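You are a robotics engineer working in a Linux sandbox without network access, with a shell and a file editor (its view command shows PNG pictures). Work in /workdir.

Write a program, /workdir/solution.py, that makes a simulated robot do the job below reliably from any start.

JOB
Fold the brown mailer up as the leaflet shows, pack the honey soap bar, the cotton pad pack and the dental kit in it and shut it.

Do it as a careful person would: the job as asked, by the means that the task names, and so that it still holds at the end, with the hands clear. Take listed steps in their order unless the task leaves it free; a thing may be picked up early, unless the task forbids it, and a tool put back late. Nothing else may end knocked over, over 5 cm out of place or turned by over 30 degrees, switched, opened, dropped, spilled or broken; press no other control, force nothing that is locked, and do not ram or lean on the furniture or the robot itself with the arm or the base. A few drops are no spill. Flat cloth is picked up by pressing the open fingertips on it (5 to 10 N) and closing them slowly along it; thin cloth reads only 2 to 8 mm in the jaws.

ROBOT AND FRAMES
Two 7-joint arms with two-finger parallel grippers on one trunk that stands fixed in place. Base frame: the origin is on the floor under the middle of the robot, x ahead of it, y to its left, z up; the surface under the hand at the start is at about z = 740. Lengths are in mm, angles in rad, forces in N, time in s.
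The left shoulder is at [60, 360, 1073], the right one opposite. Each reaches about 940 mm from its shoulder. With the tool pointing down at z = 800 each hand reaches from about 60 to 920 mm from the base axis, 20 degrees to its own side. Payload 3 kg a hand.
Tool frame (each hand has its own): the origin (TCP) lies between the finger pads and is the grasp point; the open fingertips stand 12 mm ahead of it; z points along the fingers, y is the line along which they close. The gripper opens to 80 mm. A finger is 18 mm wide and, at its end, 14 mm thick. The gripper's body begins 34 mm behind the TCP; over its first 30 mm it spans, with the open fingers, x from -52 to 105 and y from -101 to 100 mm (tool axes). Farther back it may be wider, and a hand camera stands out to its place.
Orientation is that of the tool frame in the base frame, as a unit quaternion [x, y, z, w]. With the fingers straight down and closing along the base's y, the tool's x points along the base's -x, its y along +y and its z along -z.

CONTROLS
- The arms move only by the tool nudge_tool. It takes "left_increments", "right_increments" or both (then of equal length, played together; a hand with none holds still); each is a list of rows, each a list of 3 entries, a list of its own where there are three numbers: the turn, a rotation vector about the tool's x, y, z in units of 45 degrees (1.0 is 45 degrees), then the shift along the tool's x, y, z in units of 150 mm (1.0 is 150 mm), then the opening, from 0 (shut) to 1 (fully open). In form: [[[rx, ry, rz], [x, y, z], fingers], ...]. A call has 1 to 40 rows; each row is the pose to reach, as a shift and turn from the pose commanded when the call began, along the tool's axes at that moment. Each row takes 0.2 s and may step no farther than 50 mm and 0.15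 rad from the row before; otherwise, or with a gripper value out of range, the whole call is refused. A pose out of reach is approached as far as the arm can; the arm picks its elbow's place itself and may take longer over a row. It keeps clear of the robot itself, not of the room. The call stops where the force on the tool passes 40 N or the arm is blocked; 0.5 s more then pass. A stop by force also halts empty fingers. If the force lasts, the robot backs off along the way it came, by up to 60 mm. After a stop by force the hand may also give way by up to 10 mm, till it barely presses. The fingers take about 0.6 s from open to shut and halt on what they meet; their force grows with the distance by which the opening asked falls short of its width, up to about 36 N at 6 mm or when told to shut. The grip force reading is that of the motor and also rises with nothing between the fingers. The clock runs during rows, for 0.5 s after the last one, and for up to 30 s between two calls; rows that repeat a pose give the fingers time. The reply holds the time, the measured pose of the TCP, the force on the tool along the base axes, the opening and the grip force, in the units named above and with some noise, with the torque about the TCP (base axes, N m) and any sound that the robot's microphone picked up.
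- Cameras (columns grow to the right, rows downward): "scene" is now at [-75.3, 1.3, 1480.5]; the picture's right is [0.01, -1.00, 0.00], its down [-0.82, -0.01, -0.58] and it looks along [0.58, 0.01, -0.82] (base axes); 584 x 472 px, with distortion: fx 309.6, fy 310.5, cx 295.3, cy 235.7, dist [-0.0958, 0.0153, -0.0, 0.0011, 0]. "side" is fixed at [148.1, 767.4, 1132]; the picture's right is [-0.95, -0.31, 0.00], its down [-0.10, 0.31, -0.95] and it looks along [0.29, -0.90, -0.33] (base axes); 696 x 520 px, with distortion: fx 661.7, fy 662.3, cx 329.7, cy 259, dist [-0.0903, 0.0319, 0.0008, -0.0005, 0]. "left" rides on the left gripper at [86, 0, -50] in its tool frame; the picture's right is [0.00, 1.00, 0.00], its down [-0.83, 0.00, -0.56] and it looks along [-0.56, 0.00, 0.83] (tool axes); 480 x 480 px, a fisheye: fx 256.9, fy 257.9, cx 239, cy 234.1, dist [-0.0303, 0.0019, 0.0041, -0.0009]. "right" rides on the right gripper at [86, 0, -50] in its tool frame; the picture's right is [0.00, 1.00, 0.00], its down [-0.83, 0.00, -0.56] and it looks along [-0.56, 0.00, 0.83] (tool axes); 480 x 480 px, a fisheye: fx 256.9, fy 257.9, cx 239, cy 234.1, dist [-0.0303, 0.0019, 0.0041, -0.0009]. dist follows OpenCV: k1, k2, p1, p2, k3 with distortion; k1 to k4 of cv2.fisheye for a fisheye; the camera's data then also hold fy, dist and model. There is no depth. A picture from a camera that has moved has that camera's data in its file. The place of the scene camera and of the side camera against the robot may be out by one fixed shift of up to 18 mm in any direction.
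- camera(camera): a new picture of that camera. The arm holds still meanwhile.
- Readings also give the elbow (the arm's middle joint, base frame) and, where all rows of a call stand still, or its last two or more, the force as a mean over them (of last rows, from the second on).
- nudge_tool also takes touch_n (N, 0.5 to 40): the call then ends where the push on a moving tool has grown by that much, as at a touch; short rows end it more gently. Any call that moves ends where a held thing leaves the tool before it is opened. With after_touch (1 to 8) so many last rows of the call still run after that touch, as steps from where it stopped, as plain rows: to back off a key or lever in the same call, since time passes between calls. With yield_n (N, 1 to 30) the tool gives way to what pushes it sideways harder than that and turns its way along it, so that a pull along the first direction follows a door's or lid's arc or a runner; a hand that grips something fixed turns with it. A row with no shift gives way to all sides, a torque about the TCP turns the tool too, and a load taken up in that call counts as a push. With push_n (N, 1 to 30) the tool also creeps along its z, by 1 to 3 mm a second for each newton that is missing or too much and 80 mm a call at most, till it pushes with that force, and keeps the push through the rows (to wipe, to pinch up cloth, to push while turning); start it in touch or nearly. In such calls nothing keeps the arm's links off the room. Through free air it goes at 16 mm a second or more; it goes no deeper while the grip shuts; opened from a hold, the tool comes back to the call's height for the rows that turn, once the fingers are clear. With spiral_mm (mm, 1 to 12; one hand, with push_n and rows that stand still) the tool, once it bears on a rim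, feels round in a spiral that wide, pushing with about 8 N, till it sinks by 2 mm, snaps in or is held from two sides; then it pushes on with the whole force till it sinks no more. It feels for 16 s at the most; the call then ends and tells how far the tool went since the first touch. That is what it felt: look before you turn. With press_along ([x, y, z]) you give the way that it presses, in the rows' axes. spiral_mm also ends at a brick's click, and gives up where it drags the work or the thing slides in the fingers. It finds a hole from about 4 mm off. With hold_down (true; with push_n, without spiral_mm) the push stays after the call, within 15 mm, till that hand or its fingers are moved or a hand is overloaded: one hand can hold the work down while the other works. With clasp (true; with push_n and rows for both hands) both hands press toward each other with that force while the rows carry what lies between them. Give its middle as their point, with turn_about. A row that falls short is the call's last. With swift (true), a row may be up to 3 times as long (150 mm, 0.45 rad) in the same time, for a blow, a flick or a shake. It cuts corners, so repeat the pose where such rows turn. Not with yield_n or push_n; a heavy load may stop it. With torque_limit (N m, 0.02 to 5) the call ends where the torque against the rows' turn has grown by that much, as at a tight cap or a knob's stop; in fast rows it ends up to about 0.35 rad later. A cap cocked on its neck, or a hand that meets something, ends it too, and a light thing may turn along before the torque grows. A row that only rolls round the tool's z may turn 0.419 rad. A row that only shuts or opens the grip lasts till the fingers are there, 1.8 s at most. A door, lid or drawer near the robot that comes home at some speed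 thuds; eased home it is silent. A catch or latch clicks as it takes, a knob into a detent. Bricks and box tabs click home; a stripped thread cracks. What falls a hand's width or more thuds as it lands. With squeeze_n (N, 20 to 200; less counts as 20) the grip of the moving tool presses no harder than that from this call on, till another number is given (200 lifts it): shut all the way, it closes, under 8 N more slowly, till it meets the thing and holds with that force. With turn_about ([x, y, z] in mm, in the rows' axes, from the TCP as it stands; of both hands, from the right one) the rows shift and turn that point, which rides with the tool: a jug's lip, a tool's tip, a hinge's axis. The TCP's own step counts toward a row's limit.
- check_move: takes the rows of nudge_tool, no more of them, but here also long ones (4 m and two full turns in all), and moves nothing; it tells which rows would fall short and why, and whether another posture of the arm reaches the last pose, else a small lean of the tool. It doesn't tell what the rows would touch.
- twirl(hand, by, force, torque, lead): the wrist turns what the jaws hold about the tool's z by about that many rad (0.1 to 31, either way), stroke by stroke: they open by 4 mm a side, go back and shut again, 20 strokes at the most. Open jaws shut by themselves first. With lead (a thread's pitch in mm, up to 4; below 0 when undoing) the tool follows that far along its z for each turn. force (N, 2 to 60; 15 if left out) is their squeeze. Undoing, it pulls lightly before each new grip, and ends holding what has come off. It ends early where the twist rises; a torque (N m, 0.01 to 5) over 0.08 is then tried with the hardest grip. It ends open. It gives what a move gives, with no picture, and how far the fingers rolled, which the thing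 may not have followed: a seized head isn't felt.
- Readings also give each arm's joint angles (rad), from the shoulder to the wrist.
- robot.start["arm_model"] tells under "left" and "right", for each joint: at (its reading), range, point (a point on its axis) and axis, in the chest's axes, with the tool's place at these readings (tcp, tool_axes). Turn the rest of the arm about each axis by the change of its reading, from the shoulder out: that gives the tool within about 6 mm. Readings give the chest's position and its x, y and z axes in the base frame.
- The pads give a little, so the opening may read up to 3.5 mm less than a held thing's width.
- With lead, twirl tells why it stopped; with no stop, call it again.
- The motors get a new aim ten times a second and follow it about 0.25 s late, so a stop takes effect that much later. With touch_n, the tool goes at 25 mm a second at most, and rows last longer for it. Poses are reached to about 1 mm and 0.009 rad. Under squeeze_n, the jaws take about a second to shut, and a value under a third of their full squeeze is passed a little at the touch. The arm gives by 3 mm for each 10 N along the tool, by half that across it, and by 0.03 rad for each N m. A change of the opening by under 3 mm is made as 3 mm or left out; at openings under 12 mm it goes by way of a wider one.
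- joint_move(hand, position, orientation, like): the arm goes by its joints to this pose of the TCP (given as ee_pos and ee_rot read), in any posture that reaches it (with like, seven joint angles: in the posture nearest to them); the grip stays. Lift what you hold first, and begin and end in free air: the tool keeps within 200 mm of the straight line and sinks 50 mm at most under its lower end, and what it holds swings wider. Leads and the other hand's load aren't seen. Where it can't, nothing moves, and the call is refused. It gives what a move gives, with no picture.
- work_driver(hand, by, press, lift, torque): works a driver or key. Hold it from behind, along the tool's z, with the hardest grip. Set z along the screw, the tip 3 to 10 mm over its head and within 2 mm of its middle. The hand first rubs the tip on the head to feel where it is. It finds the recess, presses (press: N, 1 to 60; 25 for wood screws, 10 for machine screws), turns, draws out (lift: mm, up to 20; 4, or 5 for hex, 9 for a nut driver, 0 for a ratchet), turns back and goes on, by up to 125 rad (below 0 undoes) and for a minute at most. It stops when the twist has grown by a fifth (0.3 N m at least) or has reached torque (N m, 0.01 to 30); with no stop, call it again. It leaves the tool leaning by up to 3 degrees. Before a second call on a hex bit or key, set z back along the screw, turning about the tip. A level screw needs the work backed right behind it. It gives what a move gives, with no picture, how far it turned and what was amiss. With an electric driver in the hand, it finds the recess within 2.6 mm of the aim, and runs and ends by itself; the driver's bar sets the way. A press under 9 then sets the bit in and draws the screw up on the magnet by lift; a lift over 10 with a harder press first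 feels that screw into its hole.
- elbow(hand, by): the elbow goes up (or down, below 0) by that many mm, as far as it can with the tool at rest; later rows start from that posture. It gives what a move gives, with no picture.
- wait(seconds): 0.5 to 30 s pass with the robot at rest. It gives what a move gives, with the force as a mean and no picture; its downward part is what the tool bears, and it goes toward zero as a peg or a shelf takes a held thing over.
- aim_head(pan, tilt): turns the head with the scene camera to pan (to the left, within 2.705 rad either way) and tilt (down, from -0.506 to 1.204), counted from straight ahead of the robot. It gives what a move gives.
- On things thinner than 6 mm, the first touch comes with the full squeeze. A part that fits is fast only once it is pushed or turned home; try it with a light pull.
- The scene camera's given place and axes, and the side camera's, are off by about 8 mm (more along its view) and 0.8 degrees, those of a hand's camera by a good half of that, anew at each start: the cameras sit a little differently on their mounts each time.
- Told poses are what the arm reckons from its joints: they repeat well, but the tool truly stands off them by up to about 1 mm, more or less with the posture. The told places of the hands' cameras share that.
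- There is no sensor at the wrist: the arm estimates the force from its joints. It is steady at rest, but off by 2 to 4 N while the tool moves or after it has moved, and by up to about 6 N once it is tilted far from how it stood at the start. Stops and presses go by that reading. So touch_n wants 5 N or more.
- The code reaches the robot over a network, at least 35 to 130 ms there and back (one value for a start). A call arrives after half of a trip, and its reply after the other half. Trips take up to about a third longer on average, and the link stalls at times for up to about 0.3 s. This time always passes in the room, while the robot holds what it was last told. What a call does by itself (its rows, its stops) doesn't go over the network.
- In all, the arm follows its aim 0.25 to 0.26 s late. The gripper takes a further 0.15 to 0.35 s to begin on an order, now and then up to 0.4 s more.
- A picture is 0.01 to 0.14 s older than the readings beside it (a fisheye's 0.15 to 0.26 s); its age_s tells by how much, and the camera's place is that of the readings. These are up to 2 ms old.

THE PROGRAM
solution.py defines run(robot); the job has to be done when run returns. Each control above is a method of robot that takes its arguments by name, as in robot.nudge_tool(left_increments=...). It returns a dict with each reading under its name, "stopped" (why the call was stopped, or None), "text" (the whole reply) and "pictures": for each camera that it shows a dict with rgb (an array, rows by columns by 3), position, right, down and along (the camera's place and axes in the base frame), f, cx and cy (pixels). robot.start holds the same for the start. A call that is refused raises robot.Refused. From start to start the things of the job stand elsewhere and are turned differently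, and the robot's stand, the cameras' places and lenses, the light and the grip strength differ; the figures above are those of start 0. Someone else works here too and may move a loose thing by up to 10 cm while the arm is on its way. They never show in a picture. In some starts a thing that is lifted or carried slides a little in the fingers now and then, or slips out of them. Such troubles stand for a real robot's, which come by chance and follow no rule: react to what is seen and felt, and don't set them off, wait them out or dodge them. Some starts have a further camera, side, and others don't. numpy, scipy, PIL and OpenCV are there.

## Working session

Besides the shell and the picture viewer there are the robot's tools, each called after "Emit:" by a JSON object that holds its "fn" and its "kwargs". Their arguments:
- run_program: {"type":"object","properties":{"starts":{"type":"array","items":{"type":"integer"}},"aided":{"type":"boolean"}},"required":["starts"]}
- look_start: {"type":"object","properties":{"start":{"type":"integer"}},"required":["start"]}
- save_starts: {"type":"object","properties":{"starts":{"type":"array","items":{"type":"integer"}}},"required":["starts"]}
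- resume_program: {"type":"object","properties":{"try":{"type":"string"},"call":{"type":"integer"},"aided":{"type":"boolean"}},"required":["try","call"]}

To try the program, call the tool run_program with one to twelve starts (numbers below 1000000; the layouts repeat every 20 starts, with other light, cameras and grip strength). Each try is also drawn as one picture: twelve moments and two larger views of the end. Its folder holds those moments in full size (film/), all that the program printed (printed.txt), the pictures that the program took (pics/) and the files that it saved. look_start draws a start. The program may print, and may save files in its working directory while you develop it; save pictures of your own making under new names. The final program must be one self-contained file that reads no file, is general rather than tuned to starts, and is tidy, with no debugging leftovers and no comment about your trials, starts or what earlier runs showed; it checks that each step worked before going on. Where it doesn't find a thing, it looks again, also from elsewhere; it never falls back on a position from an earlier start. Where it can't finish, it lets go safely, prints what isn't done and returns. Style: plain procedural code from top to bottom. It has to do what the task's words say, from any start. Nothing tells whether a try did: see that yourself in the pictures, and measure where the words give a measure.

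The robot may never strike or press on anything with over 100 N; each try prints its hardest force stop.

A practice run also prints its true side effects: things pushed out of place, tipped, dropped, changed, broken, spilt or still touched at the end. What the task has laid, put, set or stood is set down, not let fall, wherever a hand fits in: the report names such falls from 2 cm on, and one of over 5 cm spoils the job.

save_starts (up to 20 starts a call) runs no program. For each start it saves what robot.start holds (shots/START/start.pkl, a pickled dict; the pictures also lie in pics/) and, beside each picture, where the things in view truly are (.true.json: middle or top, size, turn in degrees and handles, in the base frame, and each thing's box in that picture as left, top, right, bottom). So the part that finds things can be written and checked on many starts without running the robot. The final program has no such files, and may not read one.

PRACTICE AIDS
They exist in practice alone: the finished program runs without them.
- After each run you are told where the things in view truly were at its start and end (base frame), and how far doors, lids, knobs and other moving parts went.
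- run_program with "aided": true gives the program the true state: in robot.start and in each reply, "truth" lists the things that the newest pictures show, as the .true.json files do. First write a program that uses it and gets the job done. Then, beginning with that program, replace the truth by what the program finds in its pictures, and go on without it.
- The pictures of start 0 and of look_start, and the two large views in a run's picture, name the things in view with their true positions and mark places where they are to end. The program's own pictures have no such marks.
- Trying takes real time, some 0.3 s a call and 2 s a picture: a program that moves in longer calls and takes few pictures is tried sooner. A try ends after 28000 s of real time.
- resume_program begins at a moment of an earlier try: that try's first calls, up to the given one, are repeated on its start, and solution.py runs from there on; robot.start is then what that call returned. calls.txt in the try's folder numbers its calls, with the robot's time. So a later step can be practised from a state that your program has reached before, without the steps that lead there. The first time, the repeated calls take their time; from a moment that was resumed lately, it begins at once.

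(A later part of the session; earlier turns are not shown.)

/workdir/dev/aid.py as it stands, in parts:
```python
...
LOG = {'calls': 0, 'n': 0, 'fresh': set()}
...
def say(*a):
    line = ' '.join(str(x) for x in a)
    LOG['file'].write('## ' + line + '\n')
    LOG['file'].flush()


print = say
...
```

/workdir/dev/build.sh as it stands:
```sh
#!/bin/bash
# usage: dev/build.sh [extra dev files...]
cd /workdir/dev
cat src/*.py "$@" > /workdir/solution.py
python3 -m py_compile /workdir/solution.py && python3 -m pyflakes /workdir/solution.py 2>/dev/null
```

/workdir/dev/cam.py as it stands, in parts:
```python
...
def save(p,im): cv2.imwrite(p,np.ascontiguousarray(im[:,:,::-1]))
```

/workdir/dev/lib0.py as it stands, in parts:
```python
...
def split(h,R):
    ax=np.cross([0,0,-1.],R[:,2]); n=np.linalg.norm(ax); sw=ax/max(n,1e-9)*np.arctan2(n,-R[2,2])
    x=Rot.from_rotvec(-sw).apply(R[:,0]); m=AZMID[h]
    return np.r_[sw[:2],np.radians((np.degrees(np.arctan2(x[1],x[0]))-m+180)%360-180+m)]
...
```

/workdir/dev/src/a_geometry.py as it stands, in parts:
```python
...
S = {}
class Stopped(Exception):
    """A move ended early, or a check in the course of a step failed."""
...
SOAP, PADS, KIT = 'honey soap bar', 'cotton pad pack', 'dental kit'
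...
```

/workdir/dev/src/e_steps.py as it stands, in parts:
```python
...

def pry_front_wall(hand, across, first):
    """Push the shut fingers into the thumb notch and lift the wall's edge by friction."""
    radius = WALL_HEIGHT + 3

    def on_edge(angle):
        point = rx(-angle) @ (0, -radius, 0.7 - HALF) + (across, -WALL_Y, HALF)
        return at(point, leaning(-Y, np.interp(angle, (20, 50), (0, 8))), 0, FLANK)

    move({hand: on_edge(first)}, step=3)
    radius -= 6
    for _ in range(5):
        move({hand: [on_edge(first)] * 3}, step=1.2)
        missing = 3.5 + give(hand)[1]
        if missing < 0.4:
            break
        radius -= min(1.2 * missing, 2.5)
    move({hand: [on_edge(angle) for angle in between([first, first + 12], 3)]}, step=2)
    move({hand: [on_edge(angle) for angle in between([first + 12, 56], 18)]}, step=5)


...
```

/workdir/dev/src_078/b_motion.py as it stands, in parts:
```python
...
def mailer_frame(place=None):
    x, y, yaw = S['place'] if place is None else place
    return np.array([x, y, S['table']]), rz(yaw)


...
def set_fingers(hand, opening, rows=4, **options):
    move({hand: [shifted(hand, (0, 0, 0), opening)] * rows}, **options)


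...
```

```bash
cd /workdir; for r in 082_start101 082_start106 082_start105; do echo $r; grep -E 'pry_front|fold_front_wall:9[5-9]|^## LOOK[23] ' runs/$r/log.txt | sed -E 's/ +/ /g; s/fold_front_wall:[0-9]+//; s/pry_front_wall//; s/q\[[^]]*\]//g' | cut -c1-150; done
```

```text
082_start101
## LOOK2 c18 t28 touch the mailer: M[409, -166, 742] y-62 t0 err[-1. -0.1]y-0.3 q 0.94 
20 t42  |l [ 2 -139 12] F[ 0 -1 1] w0.0  |r [ 0 27 15] F[-1 0 2] w70  M[409, -166, 742] y-62 t0 
21 t45 touch_down:270 hold_down:276  |l [ 2 -139 12] F[ 0 -1 0] w0.0  |r [ 0 27 7] F[-4 1 4] w70  M[409, -165, 741] y-62 t0 !! stopped in row 14 (righ
22 t46 hold_down:277  |l [ 2 -139 12] F[ 0 -1 1] w0.0  |r [ 0 28 7] F[-4 -4 19] w70  M[409, -165, 741] y-62 t0 
23 t48 hold_down:279  |l [ 1 -139 12] F[ 0 -1 1] w0.0  |r [ 0 27 7] F[-3 1 17] w70  M[409, -165, 741] y-62 t0 
24 t49 :922  |l [ 2 -134 1] F[ 0 -2 1] w0.0  |r [ 0 27 7] F[-4 1 17] w70  M[409, -165, 741] y-62 t0 
25 t51 :925  |l [ 2 -131 1] F[ 1 -6 0] w0.0  |r [ 0 28 7] F[-4 1 17] w70  M[409, -165, 741] y-62 t0 
26 t53 :925  |l [ 1 -130 1] F[ 2 -8 0] w0.0  |r [ 0 28 7] F[-3 3 16] w70  M[409, -165, 741] y-62 t0 
27 t55 :930  |l [ 1 -130 13] F[ 0 -8 -4] w0.0  |r [ 0 28 7] F[-3 2 18] w70  F=9 M[409, -165, 742] y-62 t1 
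28 t59 :931  |l [ 2 -105 51] F[-2 -8 0] w0.0  |r [ 0 29 7] F[-2 7 15] w70  F=51 M[411, -165, 741] y-62 t0 
29 t61  |l [ 0 -134 14] F[ 1 -1 1] w0.0  |r [ 0 29 7] F[-3 4 14] w70  F=21 M[410, -165, 741] y-62 t0 
30 t66  |l [ 1 -38 47] F[ 1 -3 4] w0.0  |r [ 0 28 7] F[-2 4 14] w70  F=119 M[410, -165, 741] y-62 t0 
31 t74  |l [ 1 -38 47] F[ 1 -3 3] w0.0  |r [ 0 28 7] F[-2 4 14] w70  F=119 M[410, -165, 741] y-62 t0 
32 t77  |l [ 0 -115 95] F[ 0 0 -1] w0.0  |r [ 0 28 7] F[-2 4 15] w70  F=70 M[410, -165, 741] y-62 t0 
33 t83  |l [ 0 -115 95] F[1 0 1] w0.0  F=70 M[409, -165, 742] y-62 t0 
## LOOK3 c37 t87 fold up the front wall: F=70 M[409, -165, 742] y-62 t0 err[-0.5 0.2]y-0.2 q 0.97 
082_start106
## LOOK2 c18 t29 touch the mailer: M[553, -140, 742] y-65 t0 err[-0.1 -0.4]y0.1 q 0.97 
21 t45  |l [ 2 -139 12] F[-2 0 -1] w0.0  |r [-1 26 13] F[-2 1 0] w70  M[553, -140, 742] y-65 t0 
22 t48 touch_down:270 hold_down:276  |l [ 2 -139 12] F[-2 0 -1] w0.0  |r [-1 26 8] F[-1 2 1] w70  M[553, -140, 741] y-65 t0 !! stopped in row 12 (righ
23 t50 hold_down:277  |l [ 2 -140 12] F[-2 0 -1] w0.0  |r [-1 26 8] F[ 0 -3 14] w70  M[553, -140, 741] y-65 t0 
24 t51 hold_down:279  |l [ 2 -140 12] F[-2 0 -1] w0.0  |r [-1 25 8] F[ 1 1 18] w70  M[553, -140, 741] y-65 t0 
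25 t52 :922  |l [ 2 -135 1] F[-1 -3 0] w0.0  |r [-1 25 8] F[ 1 1 18] w70  M[553, -140, 741] y-65 t0 
26 t55 :925  |l [ 1 -131 1] F[-3 -5 0] w0.0  |r [-1 25 8] F[ 1 1 17] w70  M[553, -140, 741] y-65 t0 
27 t56 :925  |l [ 1 -130 1] F[-2 -9 0] w0.0  |r [-1 26 8] F[ 1 2 17] w70  M[553, -140, 741] y-65 t0 
28 t58 :930  |l [ 2 -129 12] F[-2 -9 -4] w0.0  |r [-1 26 7] F[ 1 3 17] w70  F=10 M[553, -140, 742] y-65 t0 
29 t63 :931  |l [ 2 -105 51] F[-5 -9 2] w0.0  |r [-1 27 8] F[ 0 5 17] w70  F=51 M[554, -139, 741] y-65 t0 
30 t64  |l [ 0 -133 13] F[-1 -1 0] w0.0  |r [-1 27 8] F[ 0 5 17] w70  F=21 M[554, -139, 741] y-65 t0 
31 t69  |l [ 0 -39 47] F[ 0 -3 3] w0.0  |r [-1 27 8] F[ 0 5 18] w70  F=118 M[554, -139, 741] y-65 t0 
32 t78  |l [ 0 -39 47] F[ 0 -3 2] w0.0  |r [-1 27 8] F[ 0 5 17] w70  F=118 M[554, -139, 741] y-65 t0 
33 t81  |l [ 0 -114 95] F[-1 -1 0] w0.0  |r [-1 27 8] F[ 0 4 17] w70  F=69 M[554, -139, 741] y-65 t0 
34 t87  |l [ 0 -115 95] F[-1 -2 -1] w0.0  F=69 M[554, -139, 742] y-65 t0 
## LOOK3 c38 t90 fold up the front wall: F=69 M[554, -139, 742] y-65 t0 err[ 0.5 -0.7]y0.2 q 0.98 
082_start105
## LOOK2 c18 t25 touch the mailer: M[519, -173, 742] y-116 t0 err[0.5 0.2]y-0.3 q 0.97 
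21 t38  |l [ 3 -140 11] F[0 0 0] w0.0  |r [-1 27 14] F[1 1 1] w71  M[519, -173, 742] y-116 t0 
22 t41 touch_down:270 hold_down:276  |l [ 3 -140 11] F[0 0 0] w0.0  |r [ 0 27 7] F[2 1 2] w71  M[519, -173, 741] y-116 t0 !! stopped in row 13 (right 
23 t43 hold_down:277  |l [ 3 -140 12] F[-1 0 0] w0.0  |r [ 0 27 7] F[ 5 -2 15] w71  M[519, -173, 741] y-116 t0 
24 t44 hold_down:279  |l [ 3 -140 12] F[0 0 0] w0.0  |r [ 0 27 7] F[ 1 1 18] w71  M[519, -173, 741] y-116 t0 
25 t45 :922  |l [ 2 -135 1] F[1 0 0] w0.0  |r [ 0 27 7] F[ 1 1 18] w71  M[519, -173, 741] y-116 t0 
26 t47 :925  |l [ 2 -131 1] F[ 2 -8 2] w0.0  |r [ 0 27 7] F[ 0 2 17] w71  M[519, -174, 741] y-116 t0 
27 t49 :925  |l [ 2 -130 1] F[ 2 -9 2] w0.0  |r [ 0 28 7] F[ 1 3 17] w71  M[520, -174, 741] y-116 t0 
28 t50 :925  |l [ 2 -130 1] F[ 0 -11 3] w0.0  |r [ 0 28 7] F[ 0 4 17] w71  M[520, -174, 741] y-116 t0 
29 t52 :930  |l [ 2 -129 11] F[ 0 -7 -2] w0.0  |r [ 0 28 7] F[ 1 4 18] w71  F=9 M[520, -174, 742] y-116 t0 
30 t56 :931  |l [ 3 -103 52] F[ 0 -8 7] w0.0  |r [ 0 29 7] F[ 0 6 17] w71  F=53 M[521, -175, 741] y-116 t0 
31 t58  |l [ 0 -134 13] F[ 0 -1 0] w0.0  |r [ 0 29 7] F[ 1 5 17] w71  F=22 M[521, -175, 741] y-116 t0 
32 t62  |l [ 1 -38 48] F[ 2 -4 3] w0.0  |r [ 0 29 7] F[ 0 5 18] w71  F=119 M[521, -175, 741] y-116 t0 
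33 t71  |l [ 0 -38 47] F[ 2 -3 2] w0.0  |r [ 0 29 7] F[ 0 5 17] w71  F=119 M[521, -175, 741] y-116 t0 
34 t74  |l [ 0 -115 95] F[ 1 0 -1] w0.0  |r [ 0 29 7] F[ 0 5 17] w71  F=70 M[521, -175, 741] y-116 t0 
35 t79  |l [ 0 -114 95] F[1 0 0] w0.0  F=70 M[520, -175, 741] y-116 t0 
## LOOK3 c39 t82 fold up the front wall: F=70 M[520, -175, 741] y-116 t0 err[0.2 0.4]y-0.3 q 0.97 
```

```bash
cd /workdir; python3 -c "
from PIL import Image
import glob
o=Image.new('RGB',(1544,2*480))
for k,r in enumerate(('101','106')):
    sc=sorted(glob.glob(f'runs/081_start{r}/pics/*_scene.png')); n=int(sc[3].split('/')[-1][:3]); print(sc[:6])
    x=0
    for f in (sc[3],f'runs/081_start{r}/pics/{n+1:03d}_left.png',f'runs/081_start{r}/pics/{n+2:03d}_right.png'):
        i=Image.open(f); o.paste(i,(x,480*k)); x+=i.size[0]
o.save('pics/tmp.png')"; sed -n 19,36p runs/081_start101/calls.txt | awk '{printf "%s ",$2}'; echo;  sed -n 19,36p runs/082_start101/calls.txt | awk '{printf "%s ",$2}'
```

```text
['runs/081_start101/pics/000_scene.png', 'runs/081_start101/pics/002_scene.png', 'runs/081_start101/pics/019_scene.png', 'runs/081_start101/pics/045_scene.png', 'runs/081_start101/pics/054_scene.png', 'runs/081_start101/pics/081_scene.png']
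['runs/081_start106/pics/000_scene.png', 'runs/081_start106/pics/002_scene.png', 'runs/081_start106/pics/019_scene.png', 'runs/081_start106/pics/047_scene.png', 'runs/081_start106/pics/058_scene.png', 'runs/081_start106/pics/084_scene.png']
34.9 41.0 44.5 45.9 47.1 48.7 50.7 52.0 54.4 58.6 60.2 64.9 73.5 76.7 82.5 86.5 86.7 86.8 
35.5 41.6 44.9 46.3 47.6 49.2 51.2 52.6 55.0 59.3 60.9 65.5 74.1 77.4 83.2 87.2 87.3 87.5 
```

View /workdir/pics/tmp.png

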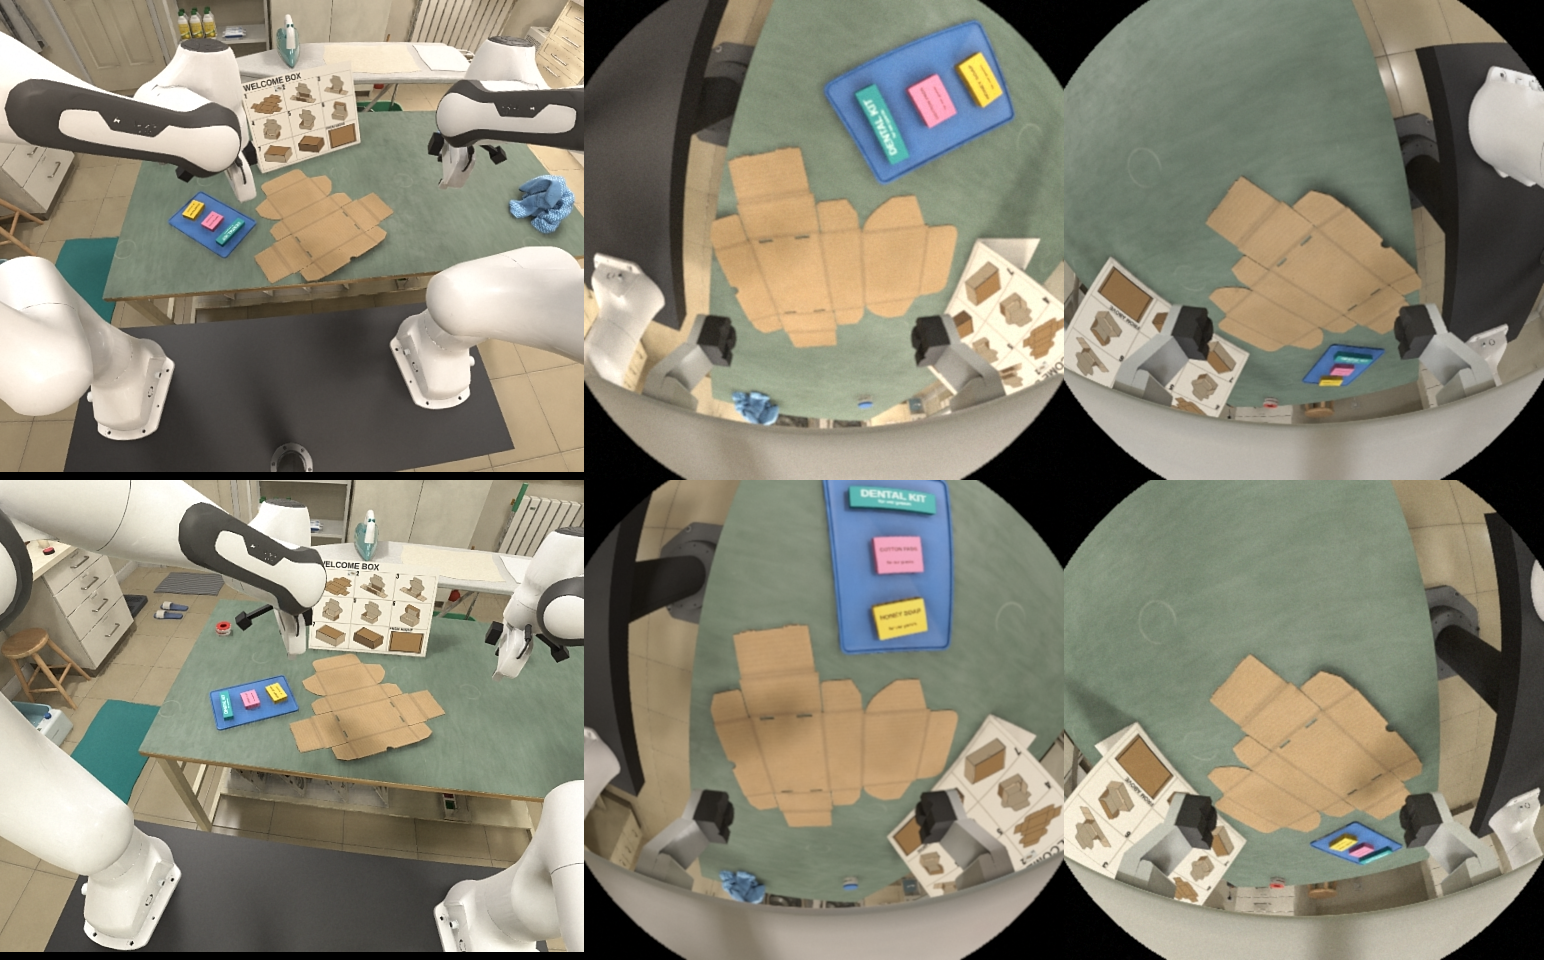

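```bash
cd /workdir; cat > dev/_inj.py <<'E'


DROPS = {(471, -48): (SOAP, (-130, -20)), (452, -193): (SOAP, (-95, -10)), (430, -127): (PADS, (-135, -10)),
         (459, -182): (KIT, (-165, -20)), (509, -188): (KIT, (-95, -10)), (506, -288): (KIT, (0, 0)),
         (493, -246): (SOAP, (0, 0)), (505, -161): (PADS, (-70, -10)), (499, -199): (SOAP, None)}
_plain_move, _plain_survey = move, survey


def survey():
    _plain_survey()
    LOG['drop'] = next((v for k, v in DROPS.items() if np.linalg.norm(S['place'][:2] - k) < 4), None)
    say('DROP planned', LOG['drop'])


def move(ways, step=45., **options):
    drop = LOG.get('drop')
    if drop and S['carrying'] and step == 30 and drop[0] in LOG['what'][-1]:
        LOG['drop'], way = None, ways['left']
        if drop[1] is None:
            way = way[:2]
        else:
            way = way[:3] + [(way[3][0] + mailer_frame()[1] @ (*drop[1], 0), *way[3][1:])]
        _plain_move({'left': way}, step)
        S['carrying'] = False
        set_fingers('left', 80)
        raise Stopped('INJECTED drop')
    return _plain_move(ways, step, **options)
E
dev/build.sh aid.py aid_vision.py _inj.py; TAIL=4 python3 dev/mock.py 080_start98
```

```text
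## LOOK27 c328 t631 raise the lid: seen F=92 B=92 T=68 lfe=90 lbe=90 lo=86 lt=90 li=90 lg=83 rfe=90 rbe=90 ro=89 rt=90 ri=90 rg=96 M[ 423.2 -119.2  -85.6] q 0.91 
## LOOK28 c350 t675 put the tuck flap in: seen F=90 B=90 L=83 T=125 lfe=90 lbe=90 lo=86 lt=90 li=90 lg=129 rfe=90 rbe=90 ro=89 rt=90 ri=90 rg=61 M[ 419.3 -119.7  -85.7] q
## LOOK29 c360 t697 press the lid home: seen F=89 B=90 L=83 T=89 lfe=90 lbe=90 lo=86 lt=90 li=90 lg=125 rfe=90 rbe=90 ro=88 rt=90 ri=90 rg=61 M[ 419.4 -119.9  -85.5] q 0.
## The mailer is folded, packed and shut.
```

```bash
cd /workdir; ls; ls dev dev/src; wc -l solution.py
```

```text
__pycache__
dev
pics
runs
shots
solution.py
start0
dev:
_inj.py
_res.py
_stop.py
_x.py
aid.py
aid_truth.py
aid_vision.py
build.sh
cam.py
clean_081.py
dry.py
exp010.py
f.sh
g.sh
geom_truth.py
hd.py
kin.py
last.sh
last2.sh
lg.sh
lib0.py
main_exp.py
mk.sh
mock.py
model.py
mont.py
prim.py
res.sh
seg.py
src
src_076
src_078
sum.sh
t_arms.py
t_clamp.py
t_clear.py
t_clear2.py
t_elbow.py
t_goods.py
t_goodsplace.py
t_lock.py
t_map.py
t_near.py
t_path.py
t_pic.py
t_place.py
t_reach.py
t_roll.py
t_shut.py
t_sing.py
t_stress.py
t_track.py
t_turn.py
vl.py
vt.py
x.py

dev/src:
a_geometry.py
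b_motion.py
c0_camera.py
c1_fitting.py
c2_looking.py
d_plan.py
e_steps.py
f_packing.py
g_main.py
1737 solution.py
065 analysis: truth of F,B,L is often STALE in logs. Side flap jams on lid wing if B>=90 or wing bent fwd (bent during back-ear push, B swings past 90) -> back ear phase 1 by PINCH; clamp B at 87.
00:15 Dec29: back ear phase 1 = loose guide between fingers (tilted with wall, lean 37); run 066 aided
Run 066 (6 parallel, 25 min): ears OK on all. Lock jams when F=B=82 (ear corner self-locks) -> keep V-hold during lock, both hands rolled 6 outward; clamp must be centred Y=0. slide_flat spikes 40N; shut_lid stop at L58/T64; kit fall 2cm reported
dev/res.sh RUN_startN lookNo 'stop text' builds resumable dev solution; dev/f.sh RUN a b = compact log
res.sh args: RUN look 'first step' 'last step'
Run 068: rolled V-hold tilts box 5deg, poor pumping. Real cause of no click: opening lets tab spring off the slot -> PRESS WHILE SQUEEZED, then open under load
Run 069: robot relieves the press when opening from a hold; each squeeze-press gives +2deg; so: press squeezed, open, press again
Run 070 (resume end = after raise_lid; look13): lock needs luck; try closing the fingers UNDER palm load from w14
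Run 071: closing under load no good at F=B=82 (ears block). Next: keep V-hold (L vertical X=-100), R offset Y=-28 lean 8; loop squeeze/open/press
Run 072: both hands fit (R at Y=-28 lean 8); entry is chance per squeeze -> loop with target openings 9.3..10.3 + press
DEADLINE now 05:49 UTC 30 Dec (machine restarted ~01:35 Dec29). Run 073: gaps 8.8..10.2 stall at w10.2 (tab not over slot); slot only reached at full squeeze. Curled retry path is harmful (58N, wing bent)
```

```bash
cd /workdir; cat dev/build.sh; cat dev/_inj.py dev/src/_inj.py 2>/dev/null; cat dev/src/g_main.py
```

```text
#!/bin/bash
# usage: dev/build.sh [extra dev files...]
cd /workdir/dev
cat src/*.py "$@" > /workdir/solution.py
python3 -m py_compile /workdir/solution.py && python3 -m pyflakes /workdir/solution.py 2>/dev/null


DROPS = {(471, -48): (SOAP, (-130, -20)), (452, -193): (SOAP, (-95, -10)), (430, -127): (PADS, (-135, -10)),
         (459, -182): (KIT, (-165, -20)), (509, -188): (KIT, (-95, -10)), (506, -288): (KIT, (0, 0)),
         (493, -246): (SOAP, (0, 0)), (505, -161): (PADS, (-70, -10)), (499, -199): (SOAP, None)}
_plain_move, _plain_survey = move, survey


def survey():
    _plain_survey()
    LOG['drop'] = next((v for k, v in DROPS.items() if np.linalg.norm(S['place'][:2] - k) < 4), None)
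    say('DROP planned', LOG['drop'])


def move(ways, step=45., **options):
    drop = LOG.get('drop')
    if drop and S['carrying'] and step == 30 and drop[0] in LOG['what'][-1]:
        LOG['drop'], way = None, ways['left']
        if drop[1] is None:
            way = way[:2]
        else:
            way = way[:3] + [(way[3][0] + mailer_frame()[1] @ (*drop[1], 0), *way[3][1:])]
        _plain_move({'left': way}, step)
        S['carrying'] = False
        set_fingers('left', 80)
        raise Stopped('INJECTED drop')
    return _plain_move(ways, step, **options)


# ---------------------------------------------------------------- the job

def repeat(what, action, done, outcomes=(), elbows_out=HANDS, prepare=None, tries=3):
    """Repeat an action till the pictures show that it has worked, and tell whether it has.

    `outcomes` are the folds that it may leave behind.
    """
    for trial in range(tries):
        if done():
            return True
        if prepare:
            prepare()
        try:
            for hand in HANDS:
                settle(hand, hand in elbows_out)
            action(trial)
        except Stopped as why:
            print(f'Broken off ({what}): {why}.')
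            withdraw()
            for hand in HANDS:
                settle(hand, hand in elbows_out)
        look(outcomes)
    return done()


def require(what, *details, **more):
    if not repeat(what, *details, **more):
        raise Unfinished(what)


def ready_flat():
    if S['fold']['front'] < 15:
        repeat('slide the mailer within reach', slide_flat, lambda: np.linalg.norm(slide_needed()) < 15, (), (),
               tries=2)
        S['touched'] = np.full(3, np.inf)
        require('touch the mailer', feel_table, lambda: np.linalg.norm(S['touched'] - S['place']) < 10, (), ())


def ready_for(stage):
    repeat('move the mailer', partial(move_mailer, stage), partial(well_placed, stage),
           elbows_out=HANDS if stage == 'sides' else (), tries=2)


def fold_box():
    fold, ready = S['fold'], partial(ready_for, 'sides')
    require('fold up the front wall', fold_front_wall, lambda: fold['front'] > 55, [{'front': 69}], (), ready_flat, 4)
    require('turn the mailer', turn_mailer, lambda: abs(wrap(S['place'][2] + 90)) < 40, (), ())
    require('fold up the back wall', fold_back_wall, lambda: fold['back'] > 56, [{'front': 69, 'back': 65}])
    for hand in ('right', 'left'):
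        ears = {f'{hand} front ear': 93, f'{hand} back ear': 93}
        require(f'fold in the {hand} ears', partial(fold_ears, hand), partial(ears_folded, hand), [ears], prepare=ready)
    for hand in ('right', 'left'):
        wall, top, inner = (f'{hand} {part}' for part in ('wall', 'top', 'inner'))
        require(f'crease the {hand} side', partial(crease_side, hand), lambda: fold[wall] > 20, [{wall: 28}],
                prepare=ready)
        require(f'lock the {hand} side', partial(fold_side, hand), partial(side_locked, hand),
                [{'front': 88, 'back': 88, wall: 90, top: 90, inner: 90}, {wall: 52, top: 35, inner: 60}],
                prepare=ready)


def make_room(name):
    """Move the box away where the hand that picks this good would come down on it."""
    position, axes, _ = pick_pose(name, seek_good(name), 80)
    offsets = (map_points() - position) * (1, 1, 0)
    S['picking hand'] = np.maximum(abs(offsets @ axes[:, 0] - 40) - 90, abs(offsets @ axes[:, 1]) - 100)
    ready_for('packing')


def pack_goods():
    require('bend the lid back', bend_lid_back, lambda: S['fold']['lid'] < -28, [{'lid': -42, 'tuck': 52}])
    # One that cannot be gripped is tried again after the others, which may lie in the fingers' way.
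    for attempt in (repeat, require):
        for name in GOODS:
            attempt(f'pack the {name}', partial(pack, name), partial(packed, name), (), ['right'],
                    partial(make_room, name), 4)


def shut_box():
    fold = S['fold']
    for hand in ('right', 'left'):
        require(f'fold the {hand} wing', partial(fold_wing, hand), lambda: fold[hand + ' wing'] > 82,
                [{hand + ' wing': 93, 'tuck': 42}], (), partial(ready_for, 'lid'))
    require('raise the lid', raise_lid, lambda: fold['lid'] > -18 and fold['tuck'] > 45,
            [{'lid': 5, 'tuck': 68}], ['right'])
    require('put the tuck flap in', shut_lid, lambda: fold['lid'] > 70 and fold['tuck'] > 80,
            [{'lid': 85, 'tuck': 94}, {'lid': 48, 'tuck': 56}], ['right'])
    require('press the lid home', press_lid, lambda: S['pressed'] and fold['lid'] > 78,
            [{'lid': 90, 'tuck': 89}], ['right'])


def run(robot):
    S.update(robot=robot, reading=robot.start, clicks=0, carrying=False, pressed=False, locked=set(), table=740.,
             place=np.zeros(3), fold=dict.fromkeys(FOLDS, 0.))
    S['aim'] = {hand: (*measured(hand), width(hand)) for hand in HANDS}
    try:
        survey()
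        fold_box()
        pack_goods()
        shut_box()
        print('The mailer is folded, packed and shut.')
    except (Stopped, Unfinished, robot.Refused) as what:
        withdraw()
        print(f'Not done: {what}, and the steps after it.')
```

```bash
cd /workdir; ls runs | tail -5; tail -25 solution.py
```

```text
081_start111
081_start112
082_start101
082_start105
082_start106
DROPS = {(471, -48): (SOAP, (-130, -20)), (452, -193): (SOAP, (-95, -10)), (430, -127): (PADS, (-135, -10)),
         (459, -182): (KIT, (-165, -20)), (509, -188): (KIT, (-95, -10)), (506, -288): (KIT, (0, 0)),
         (493, -246): (SOAP, (0, 0)), (505, -161): (PADS, (-70, -10)), (499, -199): (SOAP, None)}
_plain_move, _plain_survey = move, survey


def survey():
    _plain_survey()
    LOG['drop'] = next((v for k, v in DROPS.items() if np.linalg.norm(S['place'][:2] - k) < 4), None)
    say('DROP planned', LOG['drop'])


def move(ways, step=45., **options):
    drop = LOG.get('drop')
    if drop and S['carrying'] and step == 30 and drop[0] in LOG['what'][-1]:
        LOG['drop'], way = None, ways['left']
        if drop[1] is None:
            way = way[:2]
        else:
            way = way[:3] + [(way[3][0] + mailer_frame()[1] @ (*drop[1], 0), *way[3][1:])]
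        _plain_move({'left': way}, step)
        S['carrying'] = False
        set_fingers('left', 80)
        raise Stopped('INJECTED drop')
    return _plain_move(ways, step, **options)
```

Emit:
{"fn": "run_program", "kwargs": {"starts": [130,128,133,134,135,136,137,138,139,120,122,127], "aided": true}}

```text
start 130: the program ran to its end; ended at 934 s after 361 calls; force stops 0; side effects: none; picture: runs/083_start130/film.png
truly, at the start (base frame, mm): brown mailer middle [471.0, -48.0, 741.0], turned -88.0 degrees; honey soap bar middle [558.0, 297.0, 753.0], turned 99.0 degrees; brown mailer inside top [475.0, -48.0, 743.0], turned -88.0 degrees; cotton pad pack middle [475.0, 299.0, 752.0], turned 92.0 degrees; dental kit middle [401.0, 301.0, 752.0], turned 86.0 degrees; brown mailer right lid wing middle [653.0, -154.0, 741.0], turned to 0.0 degrees (shut 90.0, open 0.0); brown mailer lid middle [650.0, -43.0, 741.0], turned to -0.0 degrees (shut 90.0, open 0.0); brown mailer right back ear middle [563.0, -166.0, 741.0], turned to 0.0 degrees (shut 90.0, open 0.0); welcome goods tray middle [483.0, 299.0, 744.0], turned 89.0 degrees; brown mailer back wall middle [561.0, -45.0, 741.0], turned to -0.0 degrees (shut 90.0, open 0.0); brown mailer tuck flap middle [734.0, -41.0, 741.0], turned to -0.0 degrees (shut 90.0, open 0.0); brown mailer right outer wall middle [475.0, -179.0, 741.0], turned to -0.0 degrees (shut 90.0, open 0.0); brown mailer right wall top middle [476.0, -215.0, 741.0], turned to 0.0 degrees (shut 90.0, open 0.0); brown mailer left lid wing middle [647.0, 68.0, 741.0], turned to 0.0 degrees (shut 90.0, open 0.0); brown mailer right inner wall middle [477.0, -250.0, 741.0], turned to 0.0 degrees (shut 90.0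, open 0.0); brown mailer left back ear middle [556.0, 75.0, 741.0], turned to 0.0 degrees (shut 90.0, open 0.0)
truly, at the end (base frame, mm): brown mailer middle [430.0, -114.0, 741.0], turned -87.0 degrees; honey soap bar middle [461.0, -77.0, 752.0], turned 93.0 degrees; brown mailer inside top [434.0, -113.0, 743.0], turned -87.0 degrees; cotton pad pack middle [463.0, -152.0, 751.0], turned 92.0 degrees; dental kit middle [422.0, -110.0, 751.0], turned 94.0 degrees; brown mailer left wall top middle [425.0, -19.0, 807.0], turned to 88.5 degrees (shut 90.0, open 0.0); brown mailer right wall top middle [435.0, -209.0, 807.0], turned to 86.7 degrees (shut 90.0, open 0.0); brown mailer left outer wall middle [424.0, -15.0, 774.0], turned to 89.6 degrees (shut 90.0, open 0.0); brown mailer left lid wing middle [426.0, -27.0, 780.0], turned to 91.2 degrees (shut 90.0, open 0.0); brown mailer right front ear middle [402.0, -210.0, 773.0], turned to 89.5 degrees (shut 90.0, open 0.0); brown mailer right outer wall middle [435.0, -212.0, 774.0], turned to 89.6 degrees (shut 90.0, open 0.0); brown mailer left front ear middle [392.0, -20.0, 773.0], turned to 89.5 degrees (shut 90.0, open 0.0); brown mailer left inner wall middle [425.0, -22.0, 775.0], turned to 90.9 degrees (shut 90.0, open 0.0); brown mailer right lid wing middle [435.0, -200.0, 780.0], turned to 91.9 degrees (shut 90.0, open 0.0); brown mailer right inner wall middle [434.0, -205.0, 775.0], turned to 92.7 degrees (shut 90.0, open 0.0); brown mailer left back ear middle [456.0, -17.0, 772.0], turned to 89.5 degrees (shut 90.0, open 0.0)
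truly, parts that move: brown mailer right lid wing turns from 90 (shut) to 0 (open) degrees: 0 at the start, -1 to 155.6 on the way, 91.9 at the end; brown mailer lid turns from 90 (shut) to 0 (open) degrees: -0 at the start, -73 to 91.5 on the way, 91.5 at the end; brown mailer right back ear turns from 90 (shut) to 0 (open) degrees: 0 at the start, 0 to 161.2 on the way, 89.5 at the end; brown mailer back wall turns from 90 (shut) to 0 (open) degrees: -0 at the start, -0 to 137.8 on the way, 90.9 at the end; brown mailer tuck flap turns from 90 (shut) to 0 (open) degrees: -0 at the start, -0.6 to 122.6 on the way, 88.1 at the end; brown mailer right outer wall turns from 90 (shut) to 0 (open) degrees: -0 at the start, -0 to 90.3 on the way, 89.6 at the end; brown mailer right wall top turns from 90 (shut) to 0 (open) degrees: 0 at the start, 0 to 89.9 on the way, 86.7 at the end; brown mailer left lid wing turns from 90 (shut) to 0 (open) degrees: 0 at the start, -1.2 to 153.8 on the way, 91.2 at the end

start 128: the program ran to its end; ended at 1008 s after 397 calls; force stops 2, the hardest at 42 N; side effects: none; picture: runs/083_start128/film.png
truly, at the start (base frame, mm): brown mailer middle [452.0, -193.0, 741.0], turned -95.0 degrees; honey soap bar middle [455.0, 147.0, 753.0], turned -77.0 degrees; brown mailer inside top [456.0, -193.0, 743.0], turned -95.0 degrees; cotton pad pack middle [538.0, 152.0, 752.0], turned -83.0 degrees; dental kit middle [612.0, 157.0, 752.0], turned -89.0 degrees; brown mailer right back ear middle [529.0, -321.0, 741.0], turned to 0.0 degrees (shut 90.0, open 0.0); brown mailer right lid wing middle [620.0, -320.0, 741.0], turned to 0.0 degrees (shut 90.0, open 0.0); brown mailer back wall middle [542.0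, -201.0, 741.0], turned to -0.0 degrees (shut 90.0, open 0.0); brown mailer right outer wall middle [440.0, -323.0, 741.0], turned to -0.0 degrees (shut 90.0, open 0.0); brown mailer right wall top middle [437.0, -359.0, 741.0], turned to 0.0 degrees (shut 90.0, open 0.0); brown mailer lid middle [630.0, -209.0, 741.0], turned to -0.0 degrees (shut 90.0, open 0.0); brown mailer right inner wall middle [434.0, -394.0, 741.0], turned to 0.0 degrees (shut 90.0, open 0.0); brown mailer right front ear middle [353.0, -305.0, 741.0], turned to -0.0 degrees (shut 90.0, open 0.0); brown mailer tuck flap middle [714.0, -217.0, 741.0], turned to -0.0 degrees (shut 90.0, open 0.0); brown mailer front wall middle [363.0, -185.0, 741.0], turned to 0.0 degrees (shut 90.0, open 0.0); welcome goods tray middle [530.0, 152.0, 744.0], turned -87.0 degrees
truly, at the end (base frame, mm): brown mailer middle [423.0, -117.0, 741.0], turned -86.0 degrees; honey soap bar middle [449.0, -82.0, 752.0], turned 93.0 degrees; brown mailer inside top [427.0, -117.0, 743.0], turned -86.0 degrees; cotton pad pack middle [456.0, -158.0, 751.0], turned -87.0 degrees; dental kit middle [414.0, -114.0, 751.0], turned -85.0 degrees; brown mailer left wall top middle [417.0, -22.0, 807.0], turned to 83.7 degrees (shut 90.0, open 0.0); brown mailer right wall top middle [429.0, -212.0, 807.0], turned to 89.0 degrees (shut 90.0, open 0.0); brown mailer left outer wall middle [417.0, -19.0, 774.0], turned to 89.6 degrees (shut 90.0, open 0.0); brown mailer left lid wing middle [419.0, -32.0, 780.0], turned to 92.4 degrees (shut 90.0, open 0.0); brown mailer right front ear middle [397.0, -214.0, 773.0], turned to 89.5 degrees (shut 90.0, open 0.0); brown mailer right outer wall middle [429.0, -216.0, 774.0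], turned to 89.6 degrees (shut 90.0, open 0.0); brown mailer left inner wall middle [417.0, -26.0, 775.0], turned to 95.6 degrees (shut 90.0, open 0.0); brown mailer left front ear middle [385.0, -25.0, 773.0], turned to 89.5 degrees (shut 90.0, open 0.0); brown mailer right lid wing middle [430.0, -203.0, 780.0], turned to 92.7 degrees (shut 90.0, open 0.0); brown mailer right inner wall middle [429.0, -209.0, 775.0], turned to 90.4 degrees (shut 90.0, open 0.0); brown mailer left back ear middle [448.0, -21.0, 772.0], turned to 89.5 degrees (shut 90.0, open 0.0)
truly, parts that move: brown mailer right back ear turns from 90 (shut) to 0 (open) degrees: 0 at the start, 0 to 160.5 on the way, 89.5 at the end; brown mailer right lid wing turns from 90 (shut) to 0 (open) degrees: 0 at the start, -0.6 to 156.3 on the way, 92.7 at the end; brown mailer back wall turns from 90 (shut) to 0 (open) degrees: -0 at the start, -0 to 137.9 on the way, 91 at the end; brown mailer right outer wall turns from 90 (shut) to 0 (open) degrees: -0 at the start, -0 to 90.4 on the way, 89.6 at the end; brown mailer right wall top turns from 90 (shut) to 0 (open) degrees: 0 at the start, 0 to 97.6 on the way, 89 at the end; brown mailer lid turns from 90 (shut) to 0 (open) degrees: -0 at the start, -73.1 to 91.4 on the way, 91.4 at the end; brown mailer right inner wall turns from 90 (shut) to 0 (open) degrees: 0 at the start, 0 to 110.9 on the way, 90.4 at the end; brown mailer right front ear turns from 90 (shut) to 0 (open) degrees: -0 at the start, -0 to 159.7 on the way, 89.5 at the end

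start 133: the program ran to its end; ended at 957 s after 375 calls; force stops 0; side effects: none; picture: runs/083_start133/film.png
truly, at the start (base frame, mm): brown mailer middle [430.0, -127.0, 741.0], turned -110.0 degrees; honey soap bar middle [462.0, 213.0, 753.0], turned -34.0 degrees; brown mailer inside top [434.0, -129.0, 743.0], turned -110.0 degrees; cotton pad pack middle [520.0, 272.0, 752.0], turned -41.0 degrees; dental kit middle [572.0, 326.0, 752.0], turned -47.0 degrees; brown mailer left back ear middle [554.0, -44.0, 741.0], turned to 0.0 degrees (shut 90.0, open 0.0); brown mailer back wall middle [515.0, -158.0, 741.0], turned to -0.0 degrees (shut 90.0, open 0.0); brown mailer left lid wing middle [636.0, -84.0, 741.0], turned to 0.0 degrees (shut 90.0, open 0.0); brown mailer left outer wall middle [475.0, -4.0, 741.0], turned to -0.0 degrees (shut 90.0, open 0.0); brown mailer lid middle [598.0, -188.0, 741.0], turned to -0.0 degrees (shut 90.0, open 0.0); brown mailer left wall top middle [487.0, 30.0, 741.0], turned to 0.0 degrees (shut 90.0, open 0.0); welcome goods tray middle [514.0, 267.0, 744.0], turned -44.0 degrees; brown mailer left inner wall middle [499.0, 63.0, 741.0], turned to 0.0 degrees (shut 90.0, open 0.0); brown mailer left front ear middle [388.0, 16.0, 741.0], turned to -0.0 degrees (shut 90.0, open 0.0); brown mailer right back ear middle [472.0, -271.0, 741.0], turned to 0.0 degrees (shut 90.0, open 0.0); brown mailer front wall middle [346.0, -97.0, 741.0], turned to 0.0 degrees (shut 90.0, open 0.0)
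truly, at the end (base frame, mm): brown mailer middle [425.0, -117.0, 741.0], turned -86.0 degrees; honey soap bar middle [450.0, -76.0, 752.0], turned 94.0 degrees; brown mailer inside top [429.0, -117.0, 743.0], turned -86.0 degrees; cotton pad pack middle [458.0, -157.0, 751.0], turned -86.0 degrees; dental kit middle [416.0, -116.0, 751.0], turned -86.0 degrees; brown mailer left wall top middle [418.0, -22.0, 807.0], turned to 88.8 degrees (shut 90.0, open 0.0); brown mailer right wall top middle [432.0, -212.0, 807.0], turned to 88.1 degrees (shut 90.0, open 0.0); brown mailer left outer wall middle [417.0, -19.0, 774.0], turned to 89.6 degrees (shut 90.0, open 0.0); brown mailer right front ear middle [399.0, -215.0, 773.0], turned to 89.5 degrees (shut 90.0, open 0.0); brown mailer left lid wing middle [419.0, -32.0, 780.0], turned to 92.5 degrees (shut 90.0, open 0.0); brown mailer right outer wall middle [432.0, -216.0, 774.0], turned to 89.6 degrees (shut 90.0, open 0.0); brown mailer left inner wall middle [418.0, -26.0, 775.0], turned to 90.6 degrees (shut 90.0, open 0.0); brown mailer left front ear middle [385.0, -25.0, 773.0], turned to 89.5 degrees (shut 90.0, open 0.0); brown mailer right lid wing middle [432.0, -203.0, 780.0], turned to 92.2 degrees (shut 90.0, open 0.0); brown mailer right inner wall middle [431.0, -209.0, 775.0], turned to 91.3 degrees (shut 90.0, open 0.0); brown mailer left back ear middle [449.0, -20.0, 772.0], turned to 89.5 degrees (shut 90.0, open 0.0)
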